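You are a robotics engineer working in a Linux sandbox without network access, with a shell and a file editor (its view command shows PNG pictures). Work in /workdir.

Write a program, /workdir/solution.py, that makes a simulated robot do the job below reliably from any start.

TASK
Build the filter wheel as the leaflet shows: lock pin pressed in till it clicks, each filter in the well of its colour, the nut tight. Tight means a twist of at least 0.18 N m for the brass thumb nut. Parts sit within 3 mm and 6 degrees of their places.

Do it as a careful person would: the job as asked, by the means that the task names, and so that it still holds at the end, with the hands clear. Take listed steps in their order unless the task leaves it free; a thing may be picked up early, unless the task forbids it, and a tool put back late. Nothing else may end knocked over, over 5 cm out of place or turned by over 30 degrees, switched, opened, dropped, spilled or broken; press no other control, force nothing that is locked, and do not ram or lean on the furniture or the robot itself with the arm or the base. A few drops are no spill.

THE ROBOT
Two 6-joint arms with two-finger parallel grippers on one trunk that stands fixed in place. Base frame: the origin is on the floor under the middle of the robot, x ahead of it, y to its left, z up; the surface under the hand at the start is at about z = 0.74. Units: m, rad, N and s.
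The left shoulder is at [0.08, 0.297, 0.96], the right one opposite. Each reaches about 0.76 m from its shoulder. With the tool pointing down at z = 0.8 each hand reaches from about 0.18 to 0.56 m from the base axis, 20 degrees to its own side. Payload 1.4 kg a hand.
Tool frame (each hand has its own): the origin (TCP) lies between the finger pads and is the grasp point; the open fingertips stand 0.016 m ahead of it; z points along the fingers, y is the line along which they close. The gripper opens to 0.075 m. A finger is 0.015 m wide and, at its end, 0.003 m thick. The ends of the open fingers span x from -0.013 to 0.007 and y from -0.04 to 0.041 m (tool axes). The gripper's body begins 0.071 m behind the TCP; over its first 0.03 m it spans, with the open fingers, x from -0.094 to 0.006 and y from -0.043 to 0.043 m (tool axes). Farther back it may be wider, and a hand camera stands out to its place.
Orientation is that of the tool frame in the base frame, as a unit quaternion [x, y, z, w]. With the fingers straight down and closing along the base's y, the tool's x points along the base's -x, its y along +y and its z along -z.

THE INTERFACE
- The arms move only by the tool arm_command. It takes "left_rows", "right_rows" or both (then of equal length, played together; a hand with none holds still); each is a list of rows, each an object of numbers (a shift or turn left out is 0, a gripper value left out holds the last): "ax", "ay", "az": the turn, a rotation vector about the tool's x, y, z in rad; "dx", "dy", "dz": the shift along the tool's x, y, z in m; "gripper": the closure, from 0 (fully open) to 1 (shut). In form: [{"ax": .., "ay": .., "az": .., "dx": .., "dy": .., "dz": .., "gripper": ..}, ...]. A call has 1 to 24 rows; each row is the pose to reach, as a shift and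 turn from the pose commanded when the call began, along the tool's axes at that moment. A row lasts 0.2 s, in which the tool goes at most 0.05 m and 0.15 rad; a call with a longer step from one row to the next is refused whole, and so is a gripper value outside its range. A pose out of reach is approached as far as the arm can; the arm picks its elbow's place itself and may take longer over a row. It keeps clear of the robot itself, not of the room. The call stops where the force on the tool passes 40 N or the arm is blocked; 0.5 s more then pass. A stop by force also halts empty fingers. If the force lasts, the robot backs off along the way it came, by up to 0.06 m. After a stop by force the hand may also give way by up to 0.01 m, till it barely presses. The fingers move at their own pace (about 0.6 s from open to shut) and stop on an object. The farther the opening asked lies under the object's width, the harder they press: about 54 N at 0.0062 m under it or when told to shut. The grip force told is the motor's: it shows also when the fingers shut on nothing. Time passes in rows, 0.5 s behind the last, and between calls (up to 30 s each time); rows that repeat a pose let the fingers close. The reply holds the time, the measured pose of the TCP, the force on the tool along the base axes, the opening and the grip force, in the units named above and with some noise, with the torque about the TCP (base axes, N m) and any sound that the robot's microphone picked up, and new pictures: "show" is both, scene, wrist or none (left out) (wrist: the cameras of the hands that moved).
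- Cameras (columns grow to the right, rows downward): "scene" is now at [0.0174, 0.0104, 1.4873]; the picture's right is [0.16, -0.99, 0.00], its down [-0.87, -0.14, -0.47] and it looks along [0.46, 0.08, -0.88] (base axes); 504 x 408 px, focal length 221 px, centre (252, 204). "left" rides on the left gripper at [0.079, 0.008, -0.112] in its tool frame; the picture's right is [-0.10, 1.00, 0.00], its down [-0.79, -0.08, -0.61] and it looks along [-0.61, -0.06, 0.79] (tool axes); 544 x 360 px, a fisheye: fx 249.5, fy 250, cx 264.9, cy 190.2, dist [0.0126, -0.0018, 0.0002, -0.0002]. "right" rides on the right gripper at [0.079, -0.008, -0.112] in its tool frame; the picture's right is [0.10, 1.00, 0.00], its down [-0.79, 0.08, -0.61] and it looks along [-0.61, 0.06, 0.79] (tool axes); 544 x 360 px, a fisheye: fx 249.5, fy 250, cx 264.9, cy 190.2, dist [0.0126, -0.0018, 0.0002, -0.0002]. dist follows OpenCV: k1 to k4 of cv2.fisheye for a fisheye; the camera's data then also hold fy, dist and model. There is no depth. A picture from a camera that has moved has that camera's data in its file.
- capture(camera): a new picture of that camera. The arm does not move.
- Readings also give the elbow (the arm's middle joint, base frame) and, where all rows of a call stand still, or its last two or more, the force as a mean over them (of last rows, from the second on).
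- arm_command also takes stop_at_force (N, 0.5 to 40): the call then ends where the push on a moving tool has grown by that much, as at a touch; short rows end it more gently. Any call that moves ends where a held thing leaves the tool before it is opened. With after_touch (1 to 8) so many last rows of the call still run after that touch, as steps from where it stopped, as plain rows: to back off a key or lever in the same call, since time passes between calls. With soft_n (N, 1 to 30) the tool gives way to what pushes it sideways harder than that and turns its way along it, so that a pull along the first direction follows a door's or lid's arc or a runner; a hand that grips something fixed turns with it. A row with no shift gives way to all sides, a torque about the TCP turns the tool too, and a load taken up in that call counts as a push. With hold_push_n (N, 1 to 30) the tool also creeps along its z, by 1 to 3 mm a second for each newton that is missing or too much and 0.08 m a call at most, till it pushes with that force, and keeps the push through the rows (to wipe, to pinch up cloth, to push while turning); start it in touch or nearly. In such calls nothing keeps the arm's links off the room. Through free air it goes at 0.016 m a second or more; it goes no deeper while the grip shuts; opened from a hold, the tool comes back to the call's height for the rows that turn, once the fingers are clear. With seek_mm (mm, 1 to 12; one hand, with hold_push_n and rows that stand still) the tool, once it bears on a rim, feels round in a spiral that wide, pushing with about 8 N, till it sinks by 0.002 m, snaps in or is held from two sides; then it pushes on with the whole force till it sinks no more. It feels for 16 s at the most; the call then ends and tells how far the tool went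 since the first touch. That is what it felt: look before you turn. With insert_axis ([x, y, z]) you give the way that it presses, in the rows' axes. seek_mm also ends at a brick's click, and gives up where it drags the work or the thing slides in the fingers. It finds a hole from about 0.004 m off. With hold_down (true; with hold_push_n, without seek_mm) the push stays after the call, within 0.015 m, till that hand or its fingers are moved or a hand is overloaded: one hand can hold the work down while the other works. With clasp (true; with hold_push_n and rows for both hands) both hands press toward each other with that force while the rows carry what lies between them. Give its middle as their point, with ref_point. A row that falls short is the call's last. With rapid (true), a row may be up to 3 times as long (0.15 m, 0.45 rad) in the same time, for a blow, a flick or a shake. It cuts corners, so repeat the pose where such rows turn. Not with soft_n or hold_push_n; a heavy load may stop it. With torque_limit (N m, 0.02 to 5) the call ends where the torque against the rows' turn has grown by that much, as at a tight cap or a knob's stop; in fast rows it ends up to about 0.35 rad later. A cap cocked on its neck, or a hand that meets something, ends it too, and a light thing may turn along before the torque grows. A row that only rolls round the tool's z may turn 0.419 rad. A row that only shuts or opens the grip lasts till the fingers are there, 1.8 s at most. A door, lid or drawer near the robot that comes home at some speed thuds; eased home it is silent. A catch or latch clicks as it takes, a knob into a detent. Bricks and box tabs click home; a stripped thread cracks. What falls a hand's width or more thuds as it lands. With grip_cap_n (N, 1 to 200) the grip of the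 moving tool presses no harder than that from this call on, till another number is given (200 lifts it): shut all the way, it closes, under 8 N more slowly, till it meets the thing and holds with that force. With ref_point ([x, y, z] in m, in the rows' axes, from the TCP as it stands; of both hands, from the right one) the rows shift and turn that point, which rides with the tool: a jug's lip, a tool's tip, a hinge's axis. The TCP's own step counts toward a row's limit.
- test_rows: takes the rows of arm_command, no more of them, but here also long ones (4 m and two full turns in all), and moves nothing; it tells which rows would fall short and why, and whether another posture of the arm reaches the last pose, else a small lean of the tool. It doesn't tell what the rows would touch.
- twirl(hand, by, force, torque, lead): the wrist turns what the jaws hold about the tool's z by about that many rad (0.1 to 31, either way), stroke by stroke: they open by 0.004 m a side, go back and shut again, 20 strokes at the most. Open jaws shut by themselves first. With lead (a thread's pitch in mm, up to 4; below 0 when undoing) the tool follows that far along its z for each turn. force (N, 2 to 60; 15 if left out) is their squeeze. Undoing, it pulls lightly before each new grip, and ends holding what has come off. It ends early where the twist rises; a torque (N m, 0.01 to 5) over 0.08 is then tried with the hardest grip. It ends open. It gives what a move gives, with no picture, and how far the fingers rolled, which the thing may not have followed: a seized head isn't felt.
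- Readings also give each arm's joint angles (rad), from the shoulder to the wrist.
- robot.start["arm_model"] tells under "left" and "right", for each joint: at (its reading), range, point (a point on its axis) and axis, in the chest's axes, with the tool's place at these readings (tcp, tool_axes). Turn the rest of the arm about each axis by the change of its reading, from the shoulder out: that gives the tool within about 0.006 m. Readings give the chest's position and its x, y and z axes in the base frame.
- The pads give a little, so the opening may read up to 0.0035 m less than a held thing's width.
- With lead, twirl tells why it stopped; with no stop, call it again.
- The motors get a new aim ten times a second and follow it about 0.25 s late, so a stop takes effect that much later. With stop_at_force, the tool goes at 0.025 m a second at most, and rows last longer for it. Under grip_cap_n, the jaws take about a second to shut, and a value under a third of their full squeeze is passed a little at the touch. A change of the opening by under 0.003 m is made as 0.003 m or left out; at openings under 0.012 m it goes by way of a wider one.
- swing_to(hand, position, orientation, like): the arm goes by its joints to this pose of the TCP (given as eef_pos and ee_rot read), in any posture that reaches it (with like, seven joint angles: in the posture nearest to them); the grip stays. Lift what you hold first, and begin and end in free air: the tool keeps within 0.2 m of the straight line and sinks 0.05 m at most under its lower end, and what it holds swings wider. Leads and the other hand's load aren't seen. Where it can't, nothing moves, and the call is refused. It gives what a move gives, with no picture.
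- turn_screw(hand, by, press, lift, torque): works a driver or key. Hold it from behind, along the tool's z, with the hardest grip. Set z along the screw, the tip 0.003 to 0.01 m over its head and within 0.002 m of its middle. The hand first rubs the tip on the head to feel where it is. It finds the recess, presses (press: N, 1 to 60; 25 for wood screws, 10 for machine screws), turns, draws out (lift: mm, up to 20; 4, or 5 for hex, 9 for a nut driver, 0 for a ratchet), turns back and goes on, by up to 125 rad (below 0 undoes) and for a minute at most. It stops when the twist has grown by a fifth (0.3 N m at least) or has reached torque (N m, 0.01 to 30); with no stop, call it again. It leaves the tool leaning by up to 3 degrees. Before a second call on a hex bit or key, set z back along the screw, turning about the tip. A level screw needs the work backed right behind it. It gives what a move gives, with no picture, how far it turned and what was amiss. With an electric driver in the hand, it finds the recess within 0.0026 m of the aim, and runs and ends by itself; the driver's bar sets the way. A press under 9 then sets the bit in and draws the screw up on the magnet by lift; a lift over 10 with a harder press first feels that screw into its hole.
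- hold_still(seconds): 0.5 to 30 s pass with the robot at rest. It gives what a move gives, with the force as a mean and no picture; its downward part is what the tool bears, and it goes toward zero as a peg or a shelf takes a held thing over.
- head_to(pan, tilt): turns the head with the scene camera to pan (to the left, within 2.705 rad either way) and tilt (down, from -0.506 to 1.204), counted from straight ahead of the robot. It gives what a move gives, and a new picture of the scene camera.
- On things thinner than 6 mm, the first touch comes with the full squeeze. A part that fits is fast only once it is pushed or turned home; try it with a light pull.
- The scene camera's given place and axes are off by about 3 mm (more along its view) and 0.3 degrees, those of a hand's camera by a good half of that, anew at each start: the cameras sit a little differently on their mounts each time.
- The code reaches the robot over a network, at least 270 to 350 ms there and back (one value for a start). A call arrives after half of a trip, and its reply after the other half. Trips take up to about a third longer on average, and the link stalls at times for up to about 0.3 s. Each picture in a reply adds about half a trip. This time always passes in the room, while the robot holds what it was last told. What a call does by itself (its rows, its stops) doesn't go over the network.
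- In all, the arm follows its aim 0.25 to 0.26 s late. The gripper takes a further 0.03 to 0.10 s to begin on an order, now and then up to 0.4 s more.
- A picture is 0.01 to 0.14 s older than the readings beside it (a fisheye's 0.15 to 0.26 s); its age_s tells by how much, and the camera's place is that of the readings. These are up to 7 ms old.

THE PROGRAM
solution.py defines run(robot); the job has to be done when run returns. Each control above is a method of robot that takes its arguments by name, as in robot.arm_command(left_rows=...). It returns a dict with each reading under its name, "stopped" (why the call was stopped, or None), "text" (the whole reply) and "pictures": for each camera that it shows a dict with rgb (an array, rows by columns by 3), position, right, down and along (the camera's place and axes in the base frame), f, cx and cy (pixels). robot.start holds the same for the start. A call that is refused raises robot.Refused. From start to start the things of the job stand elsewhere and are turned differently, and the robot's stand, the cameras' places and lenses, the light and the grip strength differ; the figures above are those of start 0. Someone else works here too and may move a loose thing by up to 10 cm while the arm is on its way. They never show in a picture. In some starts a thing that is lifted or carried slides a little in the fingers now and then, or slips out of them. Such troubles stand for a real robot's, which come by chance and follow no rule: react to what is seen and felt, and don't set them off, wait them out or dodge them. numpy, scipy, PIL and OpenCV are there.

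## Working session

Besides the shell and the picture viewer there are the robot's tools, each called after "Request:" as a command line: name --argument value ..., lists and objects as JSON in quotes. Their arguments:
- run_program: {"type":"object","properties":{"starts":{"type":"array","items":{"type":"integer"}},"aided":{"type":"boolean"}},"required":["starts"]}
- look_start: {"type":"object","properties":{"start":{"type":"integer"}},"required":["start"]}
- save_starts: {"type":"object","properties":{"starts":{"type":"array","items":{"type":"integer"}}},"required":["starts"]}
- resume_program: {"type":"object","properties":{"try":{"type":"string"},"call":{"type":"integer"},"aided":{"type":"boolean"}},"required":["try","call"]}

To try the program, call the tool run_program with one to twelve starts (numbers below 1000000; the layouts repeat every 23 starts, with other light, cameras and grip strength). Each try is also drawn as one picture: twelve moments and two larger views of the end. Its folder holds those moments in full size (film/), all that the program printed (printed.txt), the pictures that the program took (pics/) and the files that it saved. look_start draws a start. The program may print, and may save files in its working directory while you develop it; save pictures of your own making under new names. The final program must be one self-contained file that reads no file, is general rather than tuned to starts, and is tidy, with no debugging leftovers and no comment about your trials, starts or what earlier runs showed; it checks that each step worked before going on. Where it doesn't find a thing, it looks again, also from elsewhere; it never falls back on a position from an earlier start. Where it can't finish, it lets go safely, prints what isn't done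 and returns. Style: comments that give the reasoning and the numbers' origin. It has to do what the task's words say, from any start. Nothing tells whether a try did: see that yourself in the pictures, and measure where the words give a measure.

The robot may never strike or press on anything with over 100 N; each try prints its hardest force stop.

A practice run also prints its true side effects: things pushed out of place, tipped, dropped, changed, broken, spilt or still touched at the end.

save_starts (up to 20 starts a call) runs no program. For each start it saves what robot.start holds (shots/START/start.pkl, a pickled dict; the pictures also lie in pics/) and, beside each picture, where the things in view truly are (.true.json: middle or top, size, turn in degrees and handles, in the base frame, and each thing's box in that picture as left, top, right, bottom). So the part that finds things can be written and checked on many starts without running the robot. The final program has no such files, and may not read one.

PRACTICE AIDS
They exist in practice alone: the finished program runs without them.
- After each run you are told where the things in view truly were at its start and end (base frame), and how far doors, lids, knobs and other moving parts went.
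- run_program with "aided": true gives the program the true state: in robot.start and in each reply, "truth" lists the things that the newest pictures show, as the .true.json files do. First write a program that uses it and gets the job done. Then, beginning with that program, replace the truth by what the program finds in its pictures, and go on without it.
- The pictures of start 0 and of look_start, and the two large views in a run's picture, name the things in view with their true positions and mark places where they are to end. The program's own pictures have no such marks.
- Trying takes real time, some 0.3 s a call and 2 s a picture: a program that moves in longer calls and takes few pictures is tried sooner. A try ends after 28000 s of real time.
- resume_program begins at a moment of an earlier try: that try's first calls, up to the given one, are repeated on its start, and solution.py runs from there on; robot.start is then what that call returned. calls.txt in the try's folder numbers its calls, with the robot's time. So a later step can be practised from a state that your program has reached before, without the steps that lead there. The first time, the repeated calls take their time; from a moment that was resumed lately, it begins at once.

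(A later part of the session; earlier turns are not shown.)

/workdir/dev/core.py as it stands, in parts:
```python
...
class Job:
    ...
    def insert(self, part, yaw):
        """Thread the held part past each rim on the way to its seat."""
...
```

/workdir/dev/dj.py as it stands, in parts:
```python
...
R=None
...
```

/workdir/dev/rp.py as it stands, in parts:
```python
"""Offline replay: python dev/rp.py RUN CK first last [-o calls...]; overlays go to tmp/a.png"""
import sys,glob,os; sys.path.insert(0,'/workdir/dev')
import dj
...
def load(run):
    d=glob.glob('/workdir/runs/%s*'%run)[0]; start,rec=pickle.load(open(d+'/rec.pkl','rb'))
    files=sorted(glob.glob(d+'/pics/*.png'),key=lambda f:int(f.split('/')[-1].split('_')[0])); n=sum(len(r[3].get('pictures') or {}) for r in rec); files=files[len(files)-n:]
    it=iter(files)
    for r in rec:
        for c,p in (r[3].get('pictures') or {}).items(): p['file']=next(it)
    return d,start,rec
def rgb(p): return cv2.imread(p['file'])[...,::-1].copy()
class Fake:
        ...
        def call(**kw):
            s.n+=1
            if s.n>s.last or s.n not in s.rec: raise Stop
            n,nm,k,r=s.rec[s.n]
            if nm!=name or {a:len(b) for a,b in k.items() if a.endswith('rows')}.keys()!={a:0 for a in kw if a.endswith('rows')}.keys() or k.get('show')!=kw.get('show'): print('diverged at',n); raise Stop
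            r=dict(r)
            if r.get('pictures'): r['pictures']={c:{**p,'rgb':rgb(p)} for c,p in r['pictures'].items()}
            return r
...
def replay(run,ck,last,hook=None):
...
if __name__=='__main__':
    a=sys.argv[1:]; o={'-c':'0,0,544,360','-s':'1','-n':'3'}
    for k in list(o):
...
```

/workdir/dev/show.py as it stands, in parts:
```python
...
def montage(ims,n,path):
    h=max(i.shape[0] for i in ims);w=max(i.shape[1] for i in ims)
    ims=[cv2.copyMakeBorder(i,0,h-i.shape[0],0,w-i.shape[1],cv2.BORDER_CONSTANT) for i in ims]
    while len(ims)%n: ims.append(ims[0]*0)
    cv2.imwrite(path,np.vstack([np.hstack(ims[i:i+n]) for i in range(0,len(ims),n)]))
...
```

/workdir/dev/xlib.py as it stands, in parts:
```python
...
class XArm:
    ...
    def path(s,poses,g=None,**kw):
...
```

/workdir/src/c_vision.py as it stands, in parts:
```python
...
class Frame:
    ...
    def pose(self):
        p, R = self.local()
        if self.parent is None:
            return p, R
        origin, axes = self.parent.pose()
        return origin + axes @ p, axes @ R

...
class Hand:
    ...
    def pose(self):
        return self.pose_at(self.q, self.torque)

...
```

Request:
run_program --starts '[2,1,5,9,10,16]' --aided true

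```text
start 2: the program ran to its end; ended at 467 s after 132 calls; force stops 0; side effects: none; picture: runs/027_start2/film.png
truly, at the start (base frame, m): filter viewer lamp middle [0.469, 0.117, 0.792], turned 169.0 degrees; opal diffuser middle [0.354, 0.337, 0.746], turned 56.0 degrees; brass collar middle [0.464, 0.552, 0.747], turned -87.0 degrees; filter turret middle [0.53, 0.427, 0.757], turned 15.0 degrees; red filter cell middle [0.415, -0.052, 0.748], turned -152.0 degrees; orange filter cell middle [0.476, -0.035, 0.748], turned -92.0 degrees; yellow filter cell middle [0.568, -0.081, 0.748], turned -156.0 degrees; green filter cell middle [0.387, -0.133, 0.748], turned 177.0 degrees; blue filter cell middle [0.461, -0.112, 0.748], turned 121.0 degrees; purple filter cell middle [0.676, -0.091, 0.748], turned -174.0 degrees; keeper ring middle [0.521, -0.343, 0.747], turned 155.0 degrees; thick washer middle [0.353, -0.21, 0.745], turned 20.0 degrees; brass thumb nut middle [0.48, -0.251, 0.747], turned 30.0 degrees; lock pin middle [0.339, 0.266, 0.747], turned -160.0 degrees; pin holder middle [0.375, 0.475, 0.75], turned -90.0 degrees
truly, at the end (base frame, m): filter viewer lamp middle [0.469, 0.117, 0.792], turned 169.0 degrees; opal diffuser middle [0.481, 0.168, 0.784], turned 86.0 degrees; brass collar middle [0.47, 0.116, 0.785], turned -137.0 degrees; filter turret middle [0.53, 0.378, 0.757], turned 9.0 degrees; red filter cell middle [0.415, -0.052, 0.748], turned -152.0 degrees; orange filter cell middle [0.476, -0.035, 0.748], turned -92.0 degrees; yellow filter cell middle [0.568, -0.081, 0.748], turned -156.0 degrees; green filter cell middle [0.387, -0.133, 0.748], turned 177.0 degrees; blue filter cell middle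 [0.461, -0.112, 0.748], turned 121.0 degrees; purple filter cell middle [0.676, -0.091, 0.748], turned -174.0 degrees; keeper ring middle [0.521, -0.343, 0.747], turned 155.0 degrees; thick washer middle [0.353, -0.21, 0.745], turned 20.0 degrees; brass thumb nut middle [0.48, -0.251, 0.747], turned 30.0 degrees; lock pin middle [0.339, 0.266, 0.747], turned -160.0 degrees; pin holder middle [0.375, 0.475, 0.75], turned -90.0 degrees
TROUBLE the turret is not where it was 2

start 1: the program ran to its end; ended at 188 s after 58 calls; force stops 0; side effects: none; picture: runs/027_start1/film.png
truly, at the start (base frame, m): filter viewer lamp middle [0.438, 0.213, 0.792], turned -95.0 degrees; opal diffuser middle [0.27, 0.183, 0.746], turned -63.0 degrees; brass collar middle [0.309, 0.366, 0.747], turned -36.0 degrees; filter turret middle [0.483, 0.491, 0.757], turned 67.0 degrees; red filter cell middle [0.595, 0.216, 0.748], turned 74.0 degrees; orange filter cell middle [0.551, -0.207, 0.748], turned -45.0 degrees; yellow filter cell middle [0.451, -0.075, 0.748], turned 27.0 degrees; green filter cell middle [0.431, -0.193, 0.748], turned -157.0 degrees; blue filter cell middle [0.285, -0.097, 0.748], turned 112.0 degrees; purple filter cell middle [0.558, 0.018, 0.748], turned -178.0 degrees; keeper ring middle [0.363, 0.014, 0.747], turned -66.0 degrees; thick washer middle [0.264, -0.02, 0.745], turned -53.0 degrees; brass thumb nut middle [0.352, -0.115, 0.747], turned 110.0 degrees; lock pin middle [0.287, 0.434, 0.747], turned 34.0 degrees; pin holder middle [0.325, 0.525, 0.75], turned -90.0 degrees
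truly, at the end (base frame, m): filter viewer lamp middle [0.438, 0.213, 0.792], turned -95.0 degrees; opal diffuser middle [0.27, 0.183, 0.746], turned -63.0 degrees; brass collar middle [0.438, 0.215, 0.785], turned -1.0 degrees; filter turret middle [0.483, 0.491, 0.757], turned 67.0 degrees; red filter cell middle [0.595, 0.216, 0.748], turned 74.0 degrees; orange filter cell middle [0.551, -0.207, 0.748], turned -45.0 degrees; yellow filter cell middle [0.451, -0.075, 0.748], turned 27.0 degrees; green filter cell middle [0.431, -0.193, 0.748], turned -157.0 degrees; blue filter cell middle [0.285, -0.097, 0.748], turned 112.0 degrees; purple filter cell middle [0.558, 0.018, 0.748], turned -178.0 degrees; keeper ring middle [0.363, 0.014, 0.747], turned -66.0 degrees; thick washer middle [0.264, -0.02, 0.745], turned -53.0 degrees; brass thumb nut middle [0.352, -0.115, 0.747], turned 110.0 degrees; lock pin middle [0.287, 0.434, 0.747], turned 34.0 degrees; pin holder middle [0.325, 0.525, 0.75], turned -90.0 degrees
TROUBLE the collar is out of reach 0

start 5: the program ran to its end; ended at 323 s after 97 calls; force stops 0; side effects: none; picture: runs/027_start5/film.png
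truly, at the start (base frame, m): filter viewer lamp middle [0.443, 0.115, 0.792], turned -178.0 degrees; opal diffuser middle [0.339, 0.282, 0.746], turned -82.0 degrees; brass collar middle [0.407, 0.318, 0.747], turned -17.0 degrees; filter turret middle [0.531, 0.324, 0.757], turned -3.0 degrees; red filter cell middle [0.388, -0.031, 0.748], turned -87.0 degrees; orange filter cell middle [0.587, 0.045, 0.748], turned 63.0 degrees; yellow filter cell middle [0.4, -0.092, 0.748], turned 171.0 degrees; green filter cell middle [0.372, -0.366, 0.748], turned 54.0 degrees; blue filter cell middle [0.596, -0.108, 0.748], turned 32.0 degrees; purple filter cell middle [0.449, -0.034, 0.748], turned 108.0 degrees; keeper ring middle [0.505, -0.322, 0.747], turned -157.0 degrees; thick washer middle [0.626, -0.237, 0.745], turned 112.0 degrees; brass thumb nut middle [0.44, -0.215, 0.747], turned -27.0 degrees; lock pin middle [0.364, 0.481, 0.747], turned 163.0 degrees; pin holder middle [0.375, 0.425, 0.75], turned -90.0 degrees
truly, at the end (base frame, m): filter viewer lamp middle [0.443, 0.115, 0.792], turned -178.0 degrees; opal diffuser middle [0.339, 0.282, 0.746], turned -82.0 degrees; brass collar middle [0.445, 0.115, 0.785], turned -47.0 degrees; filter turret middle [0.531, 0.324, 0.757], turned -3.0 degrees; red filter cell middle [0.388, -0.031, 0.748], turned -87.0 degrees; orange filter cell middle [0.587, 0.045, 0.748], turned 63.0 degrees; yellow filter cell middle [0.4, -0.092, 0.748], turned 171.0 degrees; green filter cell middle [0.372, -0.366, 0.748], turned 54.0 degrees; blue filter cell middle [0.596, -0.108, 0.748], turned 32.0 degrees; purple filter cell middle [0.449, -0.034, 0.748], turned 108.0 degrees; keeper ring middle [0.505, -0.322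, 0.747], turned -157.0 degrees; thick washer middle [0.626, -0.237, 0.745], turned 112.0 degrees; brass thumb nut middle [0.44, -0.215, 0.747], turned -27.0 degrees; lock pin middle [0.364, 0.481, 0.747], turned 163.0 degrees; pin holder middle [0.375, 0.425, 0.75], turned -90.0 degrees
TROUBLE the collar is out of reach 0

start 9: the program ran to its end; ended at 143 s after 45 calls; force stops 0; side effects: none; picture: runs/027_start9/film.png
truly, at the start (base frame, m): filter viewer lamp middle [0.417, 0.133, 0.792], turned 153.0 degrees; opal diffuser middle [0.296, 0.386, 0.746], turned 54.0 degrees; brass collar middle [0.402, 0.557, 0.747], turned -92.0 degrees; filter turret middle [0.49, 0.398, 0.757], turned 8.0 degrees; red filter cell middle [0.383, -0.209, 0.748], turned -104.0 degrees; orange filter cell middle [0.399, -0.303, 0.748], turned 140.0 degrees; yellow filter cell middle [0.41, -0.081, 0.748], turned 1.0 degrees; green filter cell middle [0.325, -0.332, 0.748], turned 49.0 degrees; blue filter cell middle [0.534, -0.172, 0.748], turned -180.0 degrees; purple filter cell middle [0.542, -0.092, 0.748], turned 65.0 degrees; keeper ring middle [0.325, -0.05, 0.747], turned -90.0 degrees; thick washer middle [0.474, -0.131, 0.745], turned 90.0 degrees; brass thumb nut middle [0.483, -0.047, 0.747], turned 74.0 degrees; lock pin middle [0.297, 0.584, 0.747], turned -158.0 degrees; pin holder middle [0.325, 0.475, 0.75], turned -90.0 degrees
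truly, at the end (base frame, m): filter viewer lamp middle [0.417, 0.133, 0.792], turned 153.0 degrees; opal diffuser middle [0.296, 0.386, 0.746], turned 54.0 degrees; brass collar middle [0.419, 0.132, 0.785], turned -154.0 degrees; filter turret middle [0.49, 0.398, 0.757], turned 8.0 degrees; red filter cell middle [0.383, -0.209, 0.748], turned -104.0 degrees; orange filter cell middle [0.399, -0.303, 0.748], turned 140.0 degrees; yellow filter cell middle [0.41, -0.081, 0.748], turned 1.0 degrees; green filter cell middle [0.325, -0.332, 0.748], turned 49.0 degrees; blue filter cell middle [0.534, -0.172, 0.748], turned -180.0 degrees; purple filter cell middle [0.542, -0.092, 0.748], turned 65.0 degrees; keeper ring middle [0.325, -0.05, 0.747], turned -90.0 degrees; thick washer middle [0.474, -0.131, 0.745], turned 90.0 degrees; brass thumb nut middle [0.483, -0.047, 0.747], turned 74.0 degrees; pin holder middle [0.325, 0.475, 0.75], turned -90.0 degrees
TROUBLE the collar is out of reach 0

start 10: the program ran to its end; ended at 773 s after 245 calls; force stops 0; side effects: none; picture: runs/027_start10/film.png
truly, at the start (base frame, m): filter viewer lamp middle [0.522, 0.041, 0.792], turned -91.0 degrees; opal diffuser middle [0.378, 0.137, 0.746], turned 154.0 degrees; brass collar middle [0.38, 0.269, 0.747], turned 44.0 degrees; filter turret middle [0.581, 0.297, 0.757], turned 166.0 degrees; red filter cell middle [0.612, -0.343, 0.748], turned -131.0 degrees; orange filter cell middle [0.456, -0.202, 0.748], turned -120.0 degrees; yellow filter cell middle [0.524, -0.331, 0.748], turned 110.0 degrees; green filter cell middle [0.512, -0.12, 0.748], turned 19.0 degrees; blue filter cell middle [0.637, -0.192, 0.748], turned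 -4.0 degrees; purple filter cell middle [0.394, -0.087, 0.748], turned -33.0 degrees; keeper ring middle [0.703, -0.307, 0.747], turned -160.0 degrees; thick washer middle [0.543, -0.196, 0.745], turned -38.0 degrees; brass thumb nut middle [0.453, -0.147, 0.747], turned 70.0 degrees; lock pin middle [0.553, 0.426, 0.747], turned -55.0 degrees; pin holder middle [0.425, 0.375, 0.75], turned -90.0 degrees
truly, at the end (base frame, m): filter viewer lamp middle [0.522, 0.041, 0.792], turned -91.0 degrees; filter turret middle [0.523, 0.033, 0.809], turned -87.0 degrees; red filter cell middle [0.612, -0.343, 0.748], turned -131.0 degrees; orange filter cell middle [0.456, -0.202, 0.748], turned -120.0 degrees; yellow filter cell middle [0.524, -0.331, 0.748], turned 110.0 degrees; green filter cell middle [0.512, -0.12, 0.748], turned 19.0 degrees; blue filter cell middle [0.637, -0.192, 0.748], turned -4.0 degrees; purple filter cell middle [0.394, -0.087, 0.748], turned -33.0 degrees; keeper ring middle [0.703, -0.307, 0.747], turned -160.0 degrees; thick washer middle [0.543, -0.196, 0.745], turned -38.0 degrees; brass thumb nut middle [0.453, -0.147, 0.747], turned 70.0 degrees; lock pin middle [0.431, -0.264, 0.747], turned 113.0 degrees; pin holder middle [0.425, 0.375, 0.75], turned -90.0 degrees
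TROUBLE the pin is not where it was 3

start 16: the program ran to its end; ended at 382 s after 118 calls; force stops 0; side effects: none; picture: runs/027_start16/film.png
truly, at the start (base frame, m): filter viewer lamp middle [0.476, 0.111, 0.792], turned -93.0 degrees; opal diffuser middle [0.419, 0.295, 0.746], turned 36.0 degrees; brass collar middle [0.482, 0.498, 0.747], turned -3.0 degrees; filter turret middle [0.566, 0.359, 0.757], turned 9.0 degrees; red filter cell middle [0.534, -0.203, 0.748], turned -149.0 degrees; orange filter cell middle [0.636, 0.166, 0.748], turned 155.0 degrees; yellow filter cell middle [0.641, -0.267, 0.748], turned 6.0 degrees; green filter cell middle [0.395, -0.394, 0.748], turned -116.0 degrees; blue filter cell middle [0.48, -0.045, 0.748], turned 169.0 degrees; purple filter cell middle [0.456, -0.257, 0.748], turned -53.0 degrees; keeper ring middle [0.427, -0.141, 0.747], turned 127.0 degrees; thick washer middle [0.612, -0.044, 0.745], turned -17.0 degrees; brass thumb nut middle [0.4, -0.264, 0.747], turned -88.0 degrees; lock pin middle [0.45, 0.552, 0.747], turned 111.0 degrees; pin holder middle [0.425, 0.425, 0.75], turned -90.0 degrees
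truly, at the end (base frame, m): filter viewer lamp middle [0.476, 0.111, 0.792], turned -93.0 degrees; opal diffuser middle [0.419, 0.295, 0.746], turned 36.0 degrees; brass collar middle [0.476, 0.113, 0.785], turned -42.0 degrees; filter turret middle [0.566, 0.359, 0.757], turned 9.0 degrees; red filter cell middle [0.534, -0.203, 0.748], turned -149.0 degrees; orange filter cell middle [0.636, 0.166, 0.748], turned 155.0 degrees; yellow filter cell middle [0.641, -0.267, 0.748], turned 6.0 degrees; green filter cell middle [0.395, -0.394, 0.748], turned -116.0 degrees; blue filter cell middle [0.48, -0.045, 0.748], turned 169.0 degrees; purple filter cell middle [0.456, -0.257, 0.748], turned -53.0 degrees; keeper ring middle [0.427, -0.141, 0.747], turned 127.0 degrees; thick washer middle [0.612, -0.044, 0.745], turned -17.0 degrees; brass thumb nut middle [0.4, -0.264, 0.747], turned -88.0 degrees; pin holder middle [0.425, 0.425, 0.75], turned -90.0 degrees
TROUBLE the diffuser is not where it was 1
```

```bash
cd /workdir; ./L 027_start9 | cut -c1-170; echo; ./L 027_start1 | head -14| cut -c1-170; echo; ./L 027_start5 | head -14| cut -c1-170; echo; ./L 027_start16 | head -34| cut -c1-170
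```

```text
FIT collar #3 err [-2.  6. -1.]
 pick left merit 2.3 tilt 0>0 to [0.42 0.14 0.78]
  confirm #5 collar 0.81 [-2.4  4.5 -0.7]
  confirm #6 collar 0.68 [-2.3  4.7 -0.6]
  lifted #10 lean -1 open 22.1 agr 0.42 err [-3.   5.9  0.1] tilt 1 true 1
  above #14 bel [ 0.1  0.8 74.8] t0 true [ 0.2  1.3 75. ] t1 agr 0.40 lamp 0.82
  lower #15 bel [-0.  -0.  56.2] t0 true [-0.2 -0.  57. ] t1 agr 0.49 lamp 0.82
  above #16 bel [ 0.9 -0.2 55.9] t0 true [ 1.1 -0.5 57. ] t2 agr 0.47 lamp 0.82
  lower #17 bel [-0.1 -0.3 38.4] t0 true [-0.2 -0.  39. ] t1 agr 0.38 lamp 0.83
  above #17 bel [-0.1 -0.3 38.4] t0 true [-0.2 -0.  39. ] t1 agr 0.38 lamp 0.83
  lower #18 bel [-0.5 -0.2 -0.8] t0 true [-0.2 -0.   0. ] t1 agr 0.41 lamp 0.84
  seated False #22 bel [-2.2 -0.1 -3.7] t3 true [-0.2 -0.   0. ] t0 agr 0.65 lamp 0.82
  seated False #25 bel [-2.2 -0.1 -3.7] t3 true [-0.2 -0.   0. ] t0 agr 0.47 lamp 0.77
>> Setback: the collar does not sit right
RECOVER #25 the collar does not sit right
FIT collar #28 err [ 0.  3. -4.]
>> Setback: the collar is out of reach
RECOVER #28 the collar is out of reach
FIT collar #31 err [ 0.  3. -4.]
>> Setback: the collar is out of reach
RECOVER #31 the collar is out of reach
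FIT collar #34 err [ 0.  3. -4.]
>> Setback: the collar is out of reach
RECOVER #34 the collar is out of reach
FIT collar #37 err [ 0.  3. -4.]
>> Setback: the collar is out of reach
RECOVER #37 the collar is out of reach
FIT collar #40 err [ 0.  3. -4.]
>> Setback: the collar is out of reach
RECOVER #40 the collar is out of reach
FIT collar #43 err [ 0.  3. -4.]
>> Setback: the collar is out of reach
END TROUBLE the collar is out of reach done 0 calls 45 real 154 | col [-0.2 -0.   0. ] t0 dif [ 224.7 -118.5  -38. ] t0 tur [  65.5 -263.5  -52. ] t0 pur [-166.5  169.7  

FIT collar #3 err [2. 3. 0.]
 pick left merit 2.3 tilt 0>0 to [0.44 0.22 0.79]
  confirm #5 collar 0.73 [ 1.1  1.  -0.1]
  confirm #6 collar 0.63 [ 0.9  0.8 -0.1]
  lifted #10 lean -0 open 22.7 agr 0.45 err [ 1.   1.6 -0.2] tilt 1 true 0
>> Setback: the collar is not where it was
RECOVER #11 the collar is not where it was
 LOCATE collar {'c': array([0.42, 0.24, 0.79]), 'yaw': -42.0, 'tilt': 0, 'z': [0.778, 0.792]}
  inspect #15 Find(score=np.float32(0.7628344), place=array([0.42, 0.25, 0.04]), yaw=np.float64(0.0), tilt=0.0)
 located [ 0.9  0.8 -1.7] tilt 4 {'c': array([0.42, 0.24, 0.79]), 'yaw': -42.0, 'tilt': 0, 'z': [0.778, 0.792]}
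FIT collar #19 err [ 1.  1. -2.]
 pick left merit 1.9 tilt 0>0 to [0.44 0.22 0.78]
  confirm #22 collar 0.81 [ 0.4  0.8 -1.8]
  confirm #23 collar 0.69 [ 0.3  0.8 -1.5]

FIT collar #3 err [ 3.  2. -0.]
 pick left merit 2.3 tilt 0>0 to [0.45 0.12 0.78]
  confirm #5 collar 0.74 [ 1.3  2.3 -1.2]
  confirm #6 collar 0.61 [ 1.7  2.8 -0.7]
  lifted #10 lean -1 open 22.1 agr 0.30 err [1.4 3.7 0. ] tilt 2 true 1
  above #14 bel [-0.1  1.  75.6] t0 true [ 0.   1.1 75. ] t2 agr 0.23 lamp 0.73
  lower #15 bel [ 1.2 -0.7 56.2] t0 true [ 1. -1. 56.] t2 agr 0.24 lamp 0.73
  above #16 bel [-1.2  0.3 58.6] t0 true [-1.   0.1 58. ] t2 agr 0.26 lamp 0.74
  lower #17 bel [ 0.1 -0.4 38.5] t0 true [-0.  -0.9 38. ] t2 agr 0.24 lamp 0.73
  above #17 bel [ 0.1 -0.4 38.5] t0 true [-0.  -0.9 38. ] t2 agr 0.24 lamp 0.73
  lower #18 bel [ 0.3 -0.2  0.6] t0 true [0.  0.1 0. ] t2 agr 0.21 lamp 0.72
  seated False #22 bel [ 0.2 -0.2  1. ] t0 true [0.  0.1 0. ] t0 agr 0.28 lamp 0.73
  seated False #25 bel [ 0.2 -0.2  0.9] t0 true [0.  0.1 0. ] t0 agr 0.29 lamp 0.74
>> Setback: the collar does not sit right

FIT collar #3 err [8. 1. 1.]
 pick left merit 2.2 tilt 0>0 to [0.48 0.11 0.79]
  confirm #5 collar 0.82 [ 8.2 -0.   1. ]
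  confirm #6 collar 0.64 [8.5 0.6 0.5]
  lifted #10 lean 9 open 22.5 agr 0.35 err [8.3 0.7 0.5] tilt 1 true 1
  above #14 bel [ 0.4 -0.2 75.7] t0 true [ 1.  -0.1 76. ] t2 agr 0.64 lamp 0.86
  lower #15 bel [-0.2 -1.7 55.7] t0 true [ 0.1 -1.1 56. ] t3 agr 0.37 lamp 0.85
  above #16 bel [-0.9 -0.7 56.7] t0 true [-1.  -0.2 57. ] t2 agr 0.35 lamp 0.85
  lower #17 bel [ 0.1  0.2 37.1] t0 true [ 0.  -0.1 38. ] t3 agr 0.31 lamp 0.84
  above #17 bel [ 0.1  0.2 37.1] t0 true [ 0.  -0.1 38. ] t3 agr 0.31 lamp 0.84
  lower #18 bel [ 0.2  0.2 -0.3] t0 true [ 0.  -0.1  0. ] t2 agr 0.28 lamp 0.84
  seated True #22 bel [ 0.   0.4 -0.3] t0 true [ 0.  -0.1  0. ] t0 agr 0.42 lamp 0.84
FIT diffuser #22 err [ 195. -340.    1.]
 pick right merit 1.7 tilt 0>0 to [0.43 0.11 0.79]
  confirm #28 diffuser 0.66 [ 194.9 -339.4    1.1]
  confirm #29 diffuser 0.62 [ 220.8 -349.6    1.7]
>> Setback: the diffuser is not where it was
RECOVER #31 the diffuser is not where it was
 LOCATE diffuser {'c': array([0.42, 0.29, 0.75]), 'yaw': 36.0, 'tilt': 0, 'z': [0.74, 0.752]}
  inspect #36 Find(score=np.float32(0.7522882), place=array([ 0.61, -0.05,  0.  ]), yaw=np.float64(0.0), tilt=0.0)
 located [ 194.6 -342.4    4.2] tilt 0 {'c': array([0.42, 0.29, 0.75]), 'yaw': 36.0, 'tilt': 0, 'z': [0.74, 0.752]}
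FIT diffuser #37 err [ 195. -342.    4.]
 pick right merit 1.7 tilt 0>0 to [0.43 0.12 0.79]
  confirm #39 diffuser 0.51 [ 212.8 -344.5    4.1]
>> Setback: the diffuser needs another grip
RECOVER #39 the diffuser needs another grip
FIT diffuser #42 err [ 213. -345.    4.]
 pick right merit 1.7 tilt 0>0 to [0.43 0.12 0.79]
  confirm #44 diffuser 0.63 [ 231.4 -349.5    4.1]
>> Setback: the diffuser needs another grip
RECOVER #44 the diffuser needs another grip
FIT diffuser #47 err [ 231. -349.    4.]
 pick right merit 1.6 tilt 0>0 to [0.43 0.12 0.79]
  confirm #49 diffuser 0.66 [ 245.9 -350.6    4.2]
```

```bash
cd /workdir && ./L 027_start2 | grep -v -E "above|lower" | sed -n 9,50p | cut -c1-150; echo; ./L 027_start10 | grep -v -E "above|lower" | sed -n 1,75p | cut -c1-150
```

```text
  confirm #25 diffuser 0.81 [-2.1  1.4 -0.4]
  confirm #26 diffuser 0.64 [-2.2  1.5 -0.5]
  lifted #30 lean -0 open 34.4 agr 0.53 err [-3.   2.1 -0.7] tilt 0 true 0
  seated True #39 bel [-0.1 -0.2 -0.5] t1 true [-0.  -0.4  0. ] t0 agr 0.88 lamp 0.82
FIT turret #39 err [-3.  1. -0.]
 pick left merit 3.0 tilt 0>0 to [0.47 0.12 0.81]
  confirm #42 turret 0.57 [-2.9  0.9 -0.4]
  confirm #43 turret 0.62 [-2.9  0.9 -0.4]
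  lifted #47 lean 8 open 29.2 agr 0.69 err [-2.2  1.4  0.4] tilt 2 true 1
>> Setback: the turret is not where it was
RECOVER #49 the turret is not where it was
 LOCATE turret {'c': array([0.52, 0.38, 0.76]), 'yaw': 9.0, 'tilt': 0, 'z': [0.74, 0.774]}
  inspect #53 Find(score=np.float32(0.7713966), place=array([0.52, 0.38, 0.  ]), yaw=np.float64(0.17453292519943295), tilt=0.0)
  inspect #54 Find(score=np.float32(0.7079753), place=array([0.49, 0.2 , 0.04]), yaw=np.float64(1.2217304763960306), tilt=0.0)
 located [ -60.6 -178.9   35.6] tilt 2 {'c': array([0.52, 0.38, 0.76]), 'yaw': 9.0, 'tilt': 0, 'z': [0.74, 0.774]}
FIT turret #57 err [ -61. -179.   36.]
 pick left merit 3.0 tilt 0>0 to [0.47 0.12 0.81]
  confirm #59 turret 0.65 [ -60.7 -178.9   35.7]
  confirm #60 turret 0.65 [ -60.7 -178.9   35.8]
>> Setback: the turret is not where it was
RECOVER #62 the turret is not where it was
 LOCATE turret {'c': array([0.52, 0.38, 0.76]), 'yaw': 9.0, 'tilt': 0, 'z': [0.74, 0.774]}
  inspect #67 Find(score=np.float32(0.6736049), place=array([0.4 , 0.1 , 0.04]), yaw=np.float64(0.6981317007977318), tilt=0.0)
 located [-104.4 -261.9   36.5] tilt 8 {'c': array([0.52, 0.38, 0.76]), 'yaw': 9.0, 'tilt': 0, 'z': [0.74, 0.774]}
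FIT turret #70 err [-104. -262.   37.]
 pick left merit 3.0 tilt 0>0 to [0.47 0.12 0.81]
  confirm #72 turret 0.57 [-104.4 -261.9   36.5]
  confirm #73 turret 0.59 [-104.4 -261.9   36.4]
>> Setback: the turret is not where it was
RECOVER #75 the turret is not where it was
 LOCATE turret {'c': array([0.52, 0.38, 0.76]), 'yaw': 9.0, 'tilt': 0, 'z': [0.74, 0.774]}
  inspect #80 Find(score=np.float32(0.6268308), place=array([0.39, 0.05, 0.04]), yaw=np.float64(3.6651914291880923), tilt=0.0)
 located [-127.1 -308.9   38.8] tilt 13 {'c': array([0.52, 0.38, 0.76]), 'yaw': 9.0, 'tilt': 0, 'z': [0.74, 0.774]}
FIT turret #83 err [-127. -309.   39.]
 pick left merit 2.8 tilt 13>0 to [0.47 0.12 0.81]
  confirm #86 turret 0.57 [-127.  -308.9   38.6]
  confirm #87 turret 0.56 [-127.  -308.9   38.6]
>> Setback: the turret is not where it was
RECOVER #89 the turret is not where it was
 LOCATE turret {'c': array([0.52, 0.38, 0.76]), 'yaw': 9.0, 'tilt': 0, 'z': [0.74, 0.774]}
  inspect #94 Find(score=np.float32(0.6014932), place=array([0.39, 0.1 , 0.04]), yaw=np.float64(1.9198621771937625), tilt=0.0)
 located [-129.3 -255.9   38.1] tilt 5 {'c': array([0.52, 0.38, 0.76]), 'yaw': 9.0, 'tilt': 0, 'z': [0.74, 0.774]}

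FIT collar #3 err [-3.  5.  0.]
 pick left merit 2.0 tilt 0>0 to [0.52 0.05 0.79]
  confirm #5 collar 0.82 [-4.5  3.4  0.2]
  confirm #6 collar 0.71 [-4.4  3.4  0.3]
  lifted #10 lean 19 open 22.3 agr 0.66 err [-4.1  3.3  0.1] tilt 1 true 1
  seated True #21 bel [ 1.   1.7 -2.1] t2 true [ 0. -0.  0.] t0 agr 0.43 lamp 0.87
FIT diffuser #21 err [-5.  3.  0.]
 pick left merit 2.2 tilt 0>0 to [0.46 0.05 0.78]
  confirm #24 diffuser 0.82 [-5.5  3.7  0.1]
  confirm #25 diffuser 0.65 [-5.5  3.7  0.1]
  lifted #29 lean -1 open 34.3 agr 0.58 err [-5.7  3.2 -0.2] tilt 0 true 0
  seated True #38 bel [-0.2 -0.8 -1.4] t1 true [-0.1 -1.   0. ] t0 agr 0.80 lamp 0.73
FIT turret #38 err [-4.  3.  0.]
 pick left merit 2.7 tilt 0>0 to [0.52 0.04 0.81]
  confirm #42 turret 0.71 [-4.3  2.5  0. ]
  confirm #43 turret 0.72 [-4.3  2.6  0. ]
  lifted #47 lean 18 open 28.7 agr 0.75 err [-4.1  2.2  0.1] tilt 2 true 2
  seated True #60 bel [-0.2 -0.3 -0.7] t0 true [-0.  -0.8  0. ] t0 agr 0.57 lamp 0.63
 aligned #72 true 0.0
FIT pin #72 err [-5.  3.  0.]
  confirm #75 pin 0.73 [-4.6  2.5  0.2]
 pick left merit 1.3 tilt -90>0 to [ 0.51 -0.04  0.81]
  confirm #79 pin 0.83 [-4.6  2.5  0.2]
  confirm #80 pin 0.76 [-4.6  2.5  0.2]
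  lifted #85 lean -37 open 12.6 agr 0.75 err [-3.1  3.2  0. ] tilt 91 true 90
>> Setback: stopped in row 6 (left hand): the arm was blocked; the commanded pose is now the measured one
RECOVER #96 stopped in row 6 (left hand): the arm was blocked; the commanded pose is now the measured one
FIT pin #106 err [-6.  2.  0.]
  confirm #111 pin 0.69 [-5.2  2.5  0.1]
 pick right merit 1.4 tilt 90>0 to [ 0.52 -0.04  0.81]
  confirm #114 pin 0.90 [-5.1  2.2 -0.2]
  confirm #115 pin 0.84 [-5.   2.4  0.1]
  lifted #119 lean 47 open 12.6 agr 0.81 err [-5.8  2.4  0.3] tilt 90 true 90
  confirm #122 lamp 0.49 [-4.3  2.1 -0.2]
>> Setback: stopped in row 4 (right hand): the arm was blocked; the commanded pose is now the measured one
RECOVER #134 stopped in row 4 (right hand): the arm was blocked; the commanded pose is now the measured one
FIT pin #144 err [-4.  3. -0.]
  confirm #147 pin 0.70 [-4.6  2.9 -0.1]
 pick right merit 1.4 tilt 90>0 to [ 0.52 -0.04  0.81]
  confirm #150 pin 0.89 [-4.6  2.9 -0.1]
  confirm #151 pin 0.81 [-4.6  2.9 -0.1]
>> Setback: the pin is not where it was
RECOVER #153 the pin is not where it was
 LOCATE pin {'c': array([ 0.41, -0.2 ,  0.75]), 'yaw': -70.0, 'tilt': 90, 'z': [0.737, 0.757]}
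  inspect #158 Find(score=np.float32(0.898993), place=array([ 0.4, -0.2,  0. ]), yaw=np.float64(0.3490658503988659), tilt=1.5707963267948966)
 located [-5.1  2.5 -0.2] tilt 90 {'c': array([ 0.41, -0.2 ,  0.75]), 'yaw': -70.0, 'tilt': 90, 'z': [0.737, 0.757]}
FIT pin #166 err [-5.  3. -0.]
  confirm #169 pin 0.70 [-5.1  2.5 -0.2]
 pick right merit 1.4 tilt 90>0 to [ 0.52 -0.04  0.81]
  confirm #172 pin 0.90 [-5.1  2.5 -0.2]
  confirm #173 pin 0.81 [-5.1  2.4 -0.1]
>> Setback: the pin is not where it was
RECOVER #175 the pin is not where it was
 LOCATE pin {'c': array([ 0.41, -0.23,  0.75]), 'yaw': 110.0, 'tilt': 90, 'z': [0.737, 0.757]}
  inspect #180 Find(score=np.float32(0.89079094), place=array([ 0.4 , -0.23,  0.  ]), yaw=np.float64(0.3490658503988659), tilt=1.5707963267948966)
 located [-4.6  1.9 -0.2] tilt 90 {'c': array([ 0.41, -0.23,  0.75]), 'yaw': 110.0, 'tilt': 90, 'z': [0.737, 0.757]}
FIT pin #188 err [-5.  2. -0.]
  confirm #191 pin 0.69 [-4.5  1.8 -0.2]
 pick right merit 1.4 tilt 90>0 to [ 0.52 -0.04  0.81]
  confirm #194 pin 0.90 [-4.5  1.9 -0.1]
  confirm #195 pin 0.84 [-4.5  1.9 -0.1]
>> Setback: the pin is not where it was
RECOVER #197 the pin is not where it was
 LOCATE pin {'c': array([ 0.42, -0.24,  0.75]), 'yaw': -65.0, 'tilt': 90, 'z': [0.737, 0.757]}
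  inspect #202 Find(score=np.float32(0.86850035), place=array([ 0.41, -0.24,  0.  ]), yaw=np.float64(0.5235987755982988), tilt=1.5707963267948966)
 located [-4.6  2.2 -0.1] tilt 90 {'c': array([ 0.42, -0.24,  0.75]), 'yaw': -65.0, 'tilt': 90, 'z': [0.737, 0.757]}
FIT pin #210 err [-5.  2. -0.]
  confirm #213 pin 0.76 [-4.6  2.1 -0.1]
 pick right merit 1.4 tilt 90>0 to [ 0.52 -0.04  0.81]
  confirm #216 pin 0.88 [-4.5  2.1 -0.1]
  confirm #217 pin 0.84 [-4.5  2.1 -0.1]
>> Setback: the pin is not where it was
RECOVER #219 the pin is not where it was
 LOCATE pin {'c': array([ 0.42, -0.25,  0.75]), 'yaw': -65.0, 'tilt': 90, 'z': [0.737, 0.756]}
  inspect #224 Find(score=np.float32(0.87262666), place=array([ 0.41, -0.25,  0.  ]), yaw=np.float64(0.5235987755982988), tilt=1.5707963267948966)
```

```bash
cd /workdir && ./L 027_start10 -a | awk '/#85 /,/#97 /' | cut -c1-170; ./L 027_start10 -a | awk '/#122 /,/#135 /' | cut -c1-170;  ./L 027_start10 -a | awk '/#150 /,/#154 /' | cut -c1-170; ./L 027_start2 -a | awk '/#46 /,/#50 /' | cut -c1-250
```

```text
  #85  left=8 t 285.2 F [1.4, 0.0, -0.6] open 0.0126 58.0  
  lifted #85 lean -37 open 12.6 agr 0.75 err [-3.1  3.2  0. ] tilt 91 true 90
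  #86  left=4 t 287.5 F [0.0, 0.4, -0.8] open 0.0126 58.3  
  #87  left=24 t 293.1 F [3.1, -1.5, 0.5] open 0.0126 57.8  
  #88  left=11 t 296.2 F [0.3, -0.9, 1.6] open 0.0126 57.9  
  #89  left=6 t 298.2 F [-0.3, -0.4, -0.5] open 0.0126 57.7  
  #90  left=15 t 302.6 F [0.5, 0.5, 0.1] open 0.0126 58.4  
  above #90 bel [-0.7 -0.9 22.4] t0 true [-0.9 -2.5 22. ] t1 agr 0.79 lamp 0.67
  #91  left=23 t 308.6 F [-2.1, 1.4, 5.0] open 0.0126 58.1  
  lower #91 bel [-0.3 -0.7 14. ] t0 true [-0.9 -2.5 14. ] t1 agr 0.77 lamp 0.71
  #92  left=17 t 313.4 F [-0.2, 0.4, -0.8] open 0.0126 58.1  
  above #92 bel [-1.3 -0.8 20.8] t1 true [-1.9 -2.5 21. ] t1 agr 0.79 lamp 0.66
  #93  left=23 t 319.4 F [-1.2, -0.5, 3.9] open 0.0126 58.1  
  lower #93 bel [ 0.4 -1.4 10. ] t1 true [-0.9 -3.5 10. ] t1 agr 0.76 lamp 0.68
  #94  left=6 t 322.0 F [0.0, -0.9, 6.4] open 0.0126 58.3  
  #95  left=6 t 324.1 F [2.8, -2.7, 7.8] open 0.0126 58.4  
  #96  left=6 t 326.6 F [-0.4, 0.3, 0.9] open 0.0128 57.7 STOP stopped in row 6 (left hand): the arm was blocked; the commanded pose is now the measured one stops so far:
>> Setback: stopped in row 6 (left hand): the arm was blocked; the commanded pose is now the measured one
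RECOVER #96 stopped in row 6 (left hand): the arm was blocked; the commanded pose is now the measured one
  #97  left=4 t 328.2 F [0.2, 0.4, 1.1] open 0.0128 58.2  stops so far: 1
  #122  right=6 t 409.6 F [-2.1, 0.1, 0.5] open 0.0126 58.0  stops so far: 1
  confirm #122 lamp 0.49 [-4.3  2.1 -0.2]
  #123  right=15 t 413.9 F [-1.5, 0.6, -0.5] open 0.0126 58.0  stops so far: 1
  above #123 bel [-0.  -0.4 21. ] t1 true [ 0.  -1.5 22. ] t2 agr 0.63 lamp 0.52
  #124  right=22 t 419.4 F [0.4, -0.9, 3.2] open 0.0126 57.6  stops so far: 1
  lower #124 bel [-0.1 -0.2 12.5] t0 true [ 0.  -0.5 14. ] t3 agr 0.60 lamp 0.53
  #125  right=17 t 424.1 F [1.1, 0.8, 0.4] open 0.0126 58.1  stops so far: 1
  above #125 bel [-0.  -0.1 20.2] t1 true [ 0.  -0.5 22. ] t3 agr 0.63 lamp 0.53
  #126  right=22 t 429.7 F [-1.4, -0.3, 3.4] open 0.0126 58.4  stops so far: 1
  lower #126 bel [ 0.1 -0.4 11. ] t1 true [ 1.  -1.5 14. ] t3 agr 0.63 lamp 0.53
  #127  right=5 t 431.9 F [-2.8, -1.2, 5.3] open 0.0126 57.8  stops so far: 1
  #128  right=4 t 433.5 F [-1.5, 0.6, 9.7] open 0.0126 57.7  stops so far: 1
  #129  right=4 t 435.1 F [1.6, -0.1, 12.1] open 0.0126 57.7  stops so far: 1
  #130  right=4 t 436.8 F [0.1, -1.0, 15.3] open 0.0126 57.8  stops so far: 1
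  #131  right=4 t 438.4 F [-1.9, -0.1, 18.6] open 0.0126 57.7  stops so far: 1
  #132  right=4 t 440.1 F [-2.4, -0.7, 20.5] open 0.0126 58.2  stops so far: 1
  #133  right=4 t 441.8 F [-0.3, 0.3, 24.2] open 0.0126 58.1  stops so far: 1
  #134  right=4 t 444.0 F [0.2, -0.2, -0.2] open 0.0126 57.7 STOP stopped in row 4 (right hand): the arm was blocked; the commanded pose is now the measured one stops so 
>> Setback: stopped in row 4 (right hand): the arm was blocked; the commanded pose is now the measured one
RECOVER #134 stopped in row 4 (right hand): the arm was blocked; the commanded pose is now the measured one
  #135  right=4 t 445.7 F [-0.8, 0.0, 2.2] open 0.0126 58.3  stops so far: 2
  #150  right=6 t 491.0 F [0.3, -0.4, 0.8] open 0.024 0.0  stops so far: 2
  confirm #150 pin 0.89 [-4.6  2.9 -0.1]
  #151  right=8 t 494.0 F [-0.5, -0.8, 1.1] open 0.024 0.1  stops so far: 2
  confirm #151 pin 0.81 [-4.6  2.9 -0.1]
  #152  right=16 t 498.6 F [-2.0, -0.5, 4.0] open 0.024 0.0  stops so far: 2
  #153  right=13 t 502.5 F [-2.5, -0.4, 3.2] open 0.024 0.0  stops so far: 2
>> Setback: the pin is not where it was
RECOVER #153 the pin is not where it was
  #154  right=4 t 504.2 F [-2.3, 0.7, 2.3] open 0.0241 0.7  stops so far: 2
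  #46  left=3 t 151.4 F [-0.9, 0.3, 0.3] open 0.0292 51.6  
  #47  left=8 t 154.1 F [0.2, -0.1, -3.6] open 0.0292 52.4  
  lifted #47 lean 8 open 29.2 agr 0.69 err [-2.2  1.4  0.4] tilt 2 true 1
  #48  left=4 t 156.2 F [1.9, -0.5, -3.5] open 0.0292 52.0  
  #49  left=20 t 158.5 F [2.1, -0.3, -0.3] open 0.0 40.0 STOP stopped in row 8 (left hand): the held thing left the tool; the commanded pose is now the measured one stopped in row 8 (left hand): the held thing left the t
>> Setback: the turret is not where it was
RECOVER #49 the turret is not where it was
  #50  left=4 t 160.3 F [0.2, -0.4, 0.4] open 0.0 40.1  
```

```bash
cd /workdir && python dev/rp.py 027_start10 72 90 91 93 123 124 126 -c 190,110,350,260 -s 3 -n 3 2>&1 | tail
```

```text
90 {'lam': '0.67 [-4.8  1.9  0.2]', 'tur': '0.62 [-4.8  3.  -0. ]', 'pin': '0.79 [-4.   1.6  0.5]', 'gre': '0.90 [-5.1  2.4  0.3]'}
91 {'lam': '0.71 [-4.8  1.9  0.2]', 'tur': '0.64 [-4.8  3.  -0. ]', 'pin': '0.77 [-3.8  1.2  0. ]', 'gre': '0.84 [-5.1  2.5  0.4]'}
93 {'lam': '0.68 [-4.8  1.9  0.2]', 'tur': '0.61 [-5.2  2.  -0.1]', 'pin': '0.76 [-3.5  0.6  0. ]', 'nut': '0.64 [-5.1  3.1  0.5]'}
123 {'lam': '0.52 [-4.3  2.1 -0.2]', 'tur': '0.45 [-4.5  3.1 -0.5]', 'dif': '0.60 [-5.5  0.8 -2.2]', 'pin': '0.63 [-3.9  2.  -1.3]'}
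124 {'lam': '0.53 [-4.3  2.1 -0.2]', 'tur': '0.47 [-4.5  3.1 -0.5]', 'dif': '0.58 [-5.5  0.9 -2.2]', 'pin': '0.60 [-4.7  2.1 -1.7]'}
126 {'lam': '0.53 [-4.3  2.  -0.1]', 'tur': '0.47 [-4.5  3.  -0.5]', 'dif': '0.59 [-5.5  0.9 -2.1]', 'pin': '0.63 [-4.   2.9 -3.2]'}
```

View /workdir/tmp/a.png

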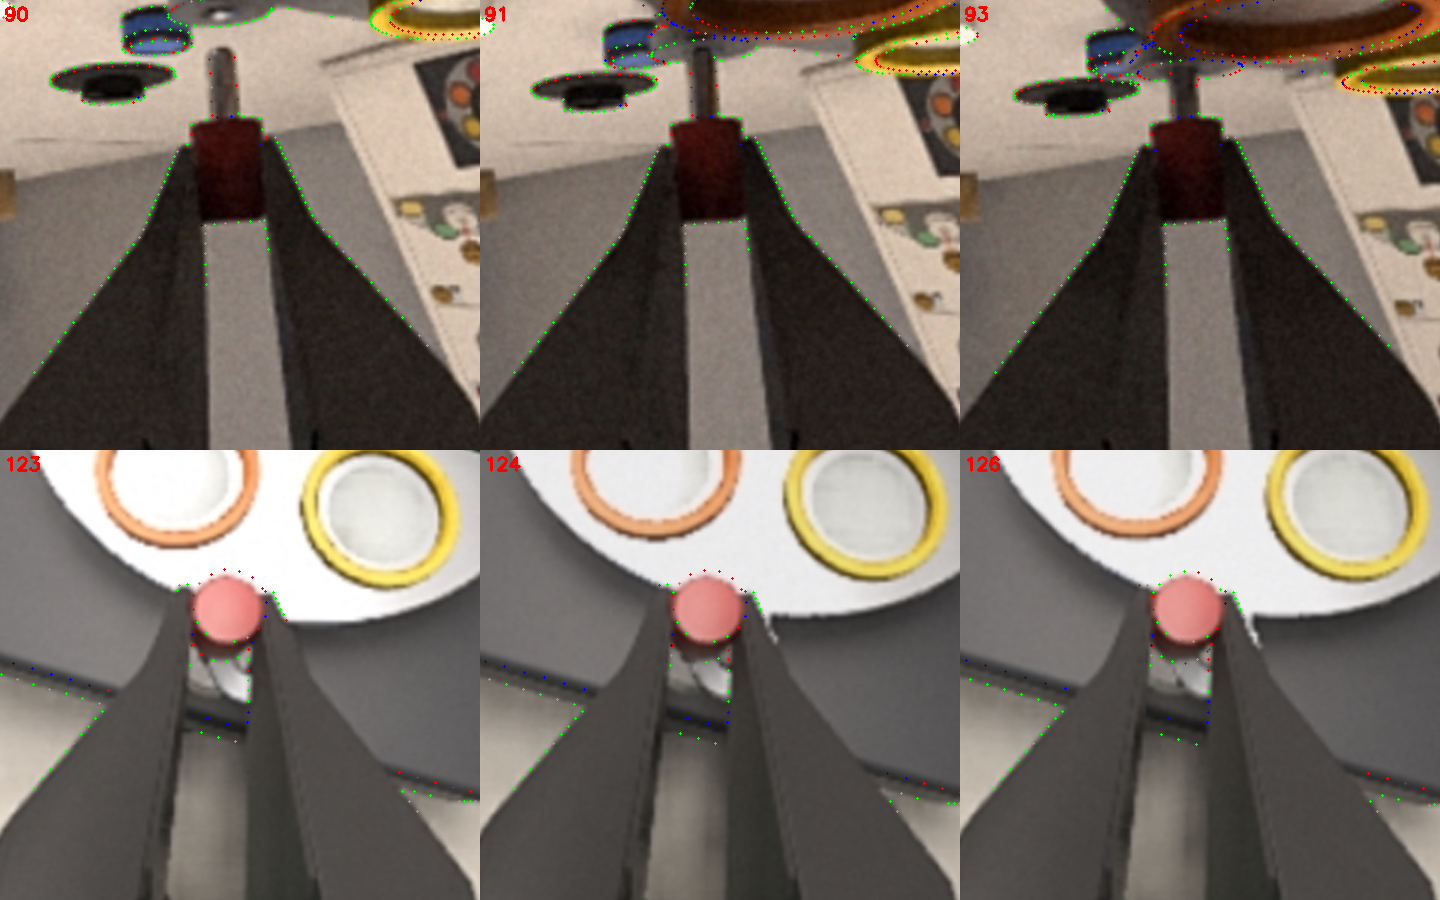

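```bash
cd /workdir && cat > dev/pp.py <<'E'
"""python dev/pp.py RUN:call[,call] ... [-c box] [-s scale] [-n cols]: plain pictures -> tmp/a.png"""
import sys; sys.path.insert(0,'/workdir/dev')
from rp import *
a=sys.argv[1:]; o={'-c':'0,0,544,360','-s':'1','-n':'3'}
for k in list(o):
    if k in a: i=a.index(k); o[k]=a[i+1]; del a[i:i+2]
x0,y0,x1,y1=map(int,o['-c'].split(',')); s=float(o['-s']); ims=[]
for spec in a:
    run,calls=spec.split(':'); d,start,rec=load(run); rec={r[0]:r for r in rec}
    for n in map(int,calls.split(',')):
        for c,p in (rec[n][3].get('pictures') or {}).items():
            im=np.zeros((408,544,3),np.uint8); q=rgb(p)[...,::-1]; im[:q.shape[0],:q.shape[1]]=q
            im=cv2.resize(im[y0:y1,x0:x1],None,fx=s,fy=s,interpolation=cv2.INTER_CUBIC); cv2.putText(im,'%s:%d'%(run[9:],n),(4,16),0,.5,(0,0,255),1); ims.append(im)
montage(ims,int(o['-n']),'/workdir/tmp/a.png')
E
python dev/pp.py 027_start16:28,29,39 027_start9:22 027_start5:14,22 027_start2:53,54 -c 120,20,420,300 -s 1.2 -n 4
```

```text
(no output)
```

View /workdir/tmp/a.png

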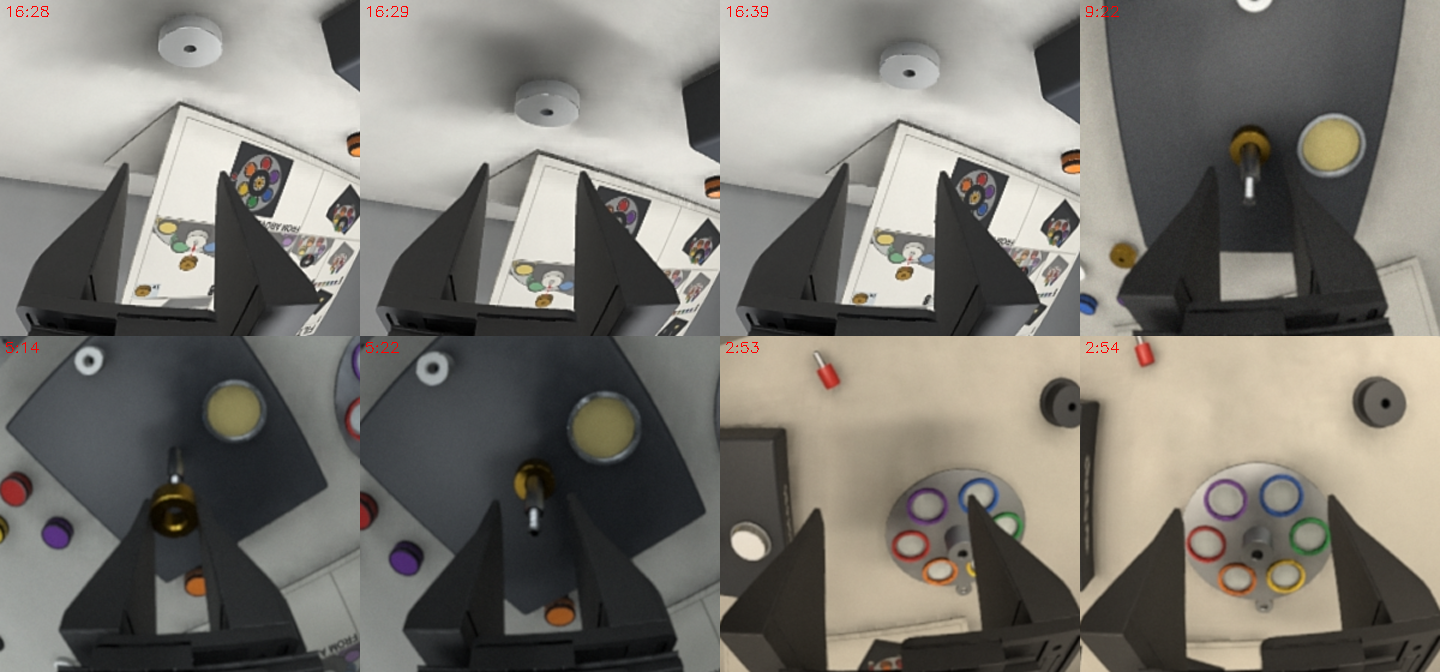

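```bash
cd /workdir && cat > dev/snap.py <<'E'
"""python dev/snap.py RUN...: replays runs and stores one light snapshot per hand picture in tmp/snap/"""
import sys; sys.path.insert(0,'/workdir/dev')
from rp import *
os.makedirs('/workdir/tmp/snap',exist_ok=True)
for run in sys.argv[1:]:
    out=[]
    def hook(job,arm,R,p):
        W=job.world
        out.append(dict(run=run,n=R.n,pic={k:v for k,v in p.items() if k!='rgb'},cam=arm.hand.camera.pose(),hand=arm.hand.pose(),opening=arm.hand.opening,T=dict(R.T),now=set(R.now),held=arm.held and arm.held.name,
            poses={n:b.pose() for n,b in W.parts.items() if b.known},parent={n:getattr(b.parent,'name',None) for n,b in W.parts.items()},table=W.table.pose()[0][2]))
    try: replay(run,0,9999,hook)
    except Trouble: pass
    pickle.dump(out,open('/workdir/tmp/snap/%s.pkl'%run,'wb')); print(run,len(out))
E
export OMP_NUM_THREADS=1; time (python dev/snap.py 027_start10 027_start9 027_start1 & python dev/snap.py 027_start2 027_start5 027_start16; wait)
```

```text
027_start10 109
027_start9 14
027_start1 109
027_start2 71
027_start5 44
027_start16 43
real	2m45.164s
user	4m57.124s
sys	0m1.262s
```

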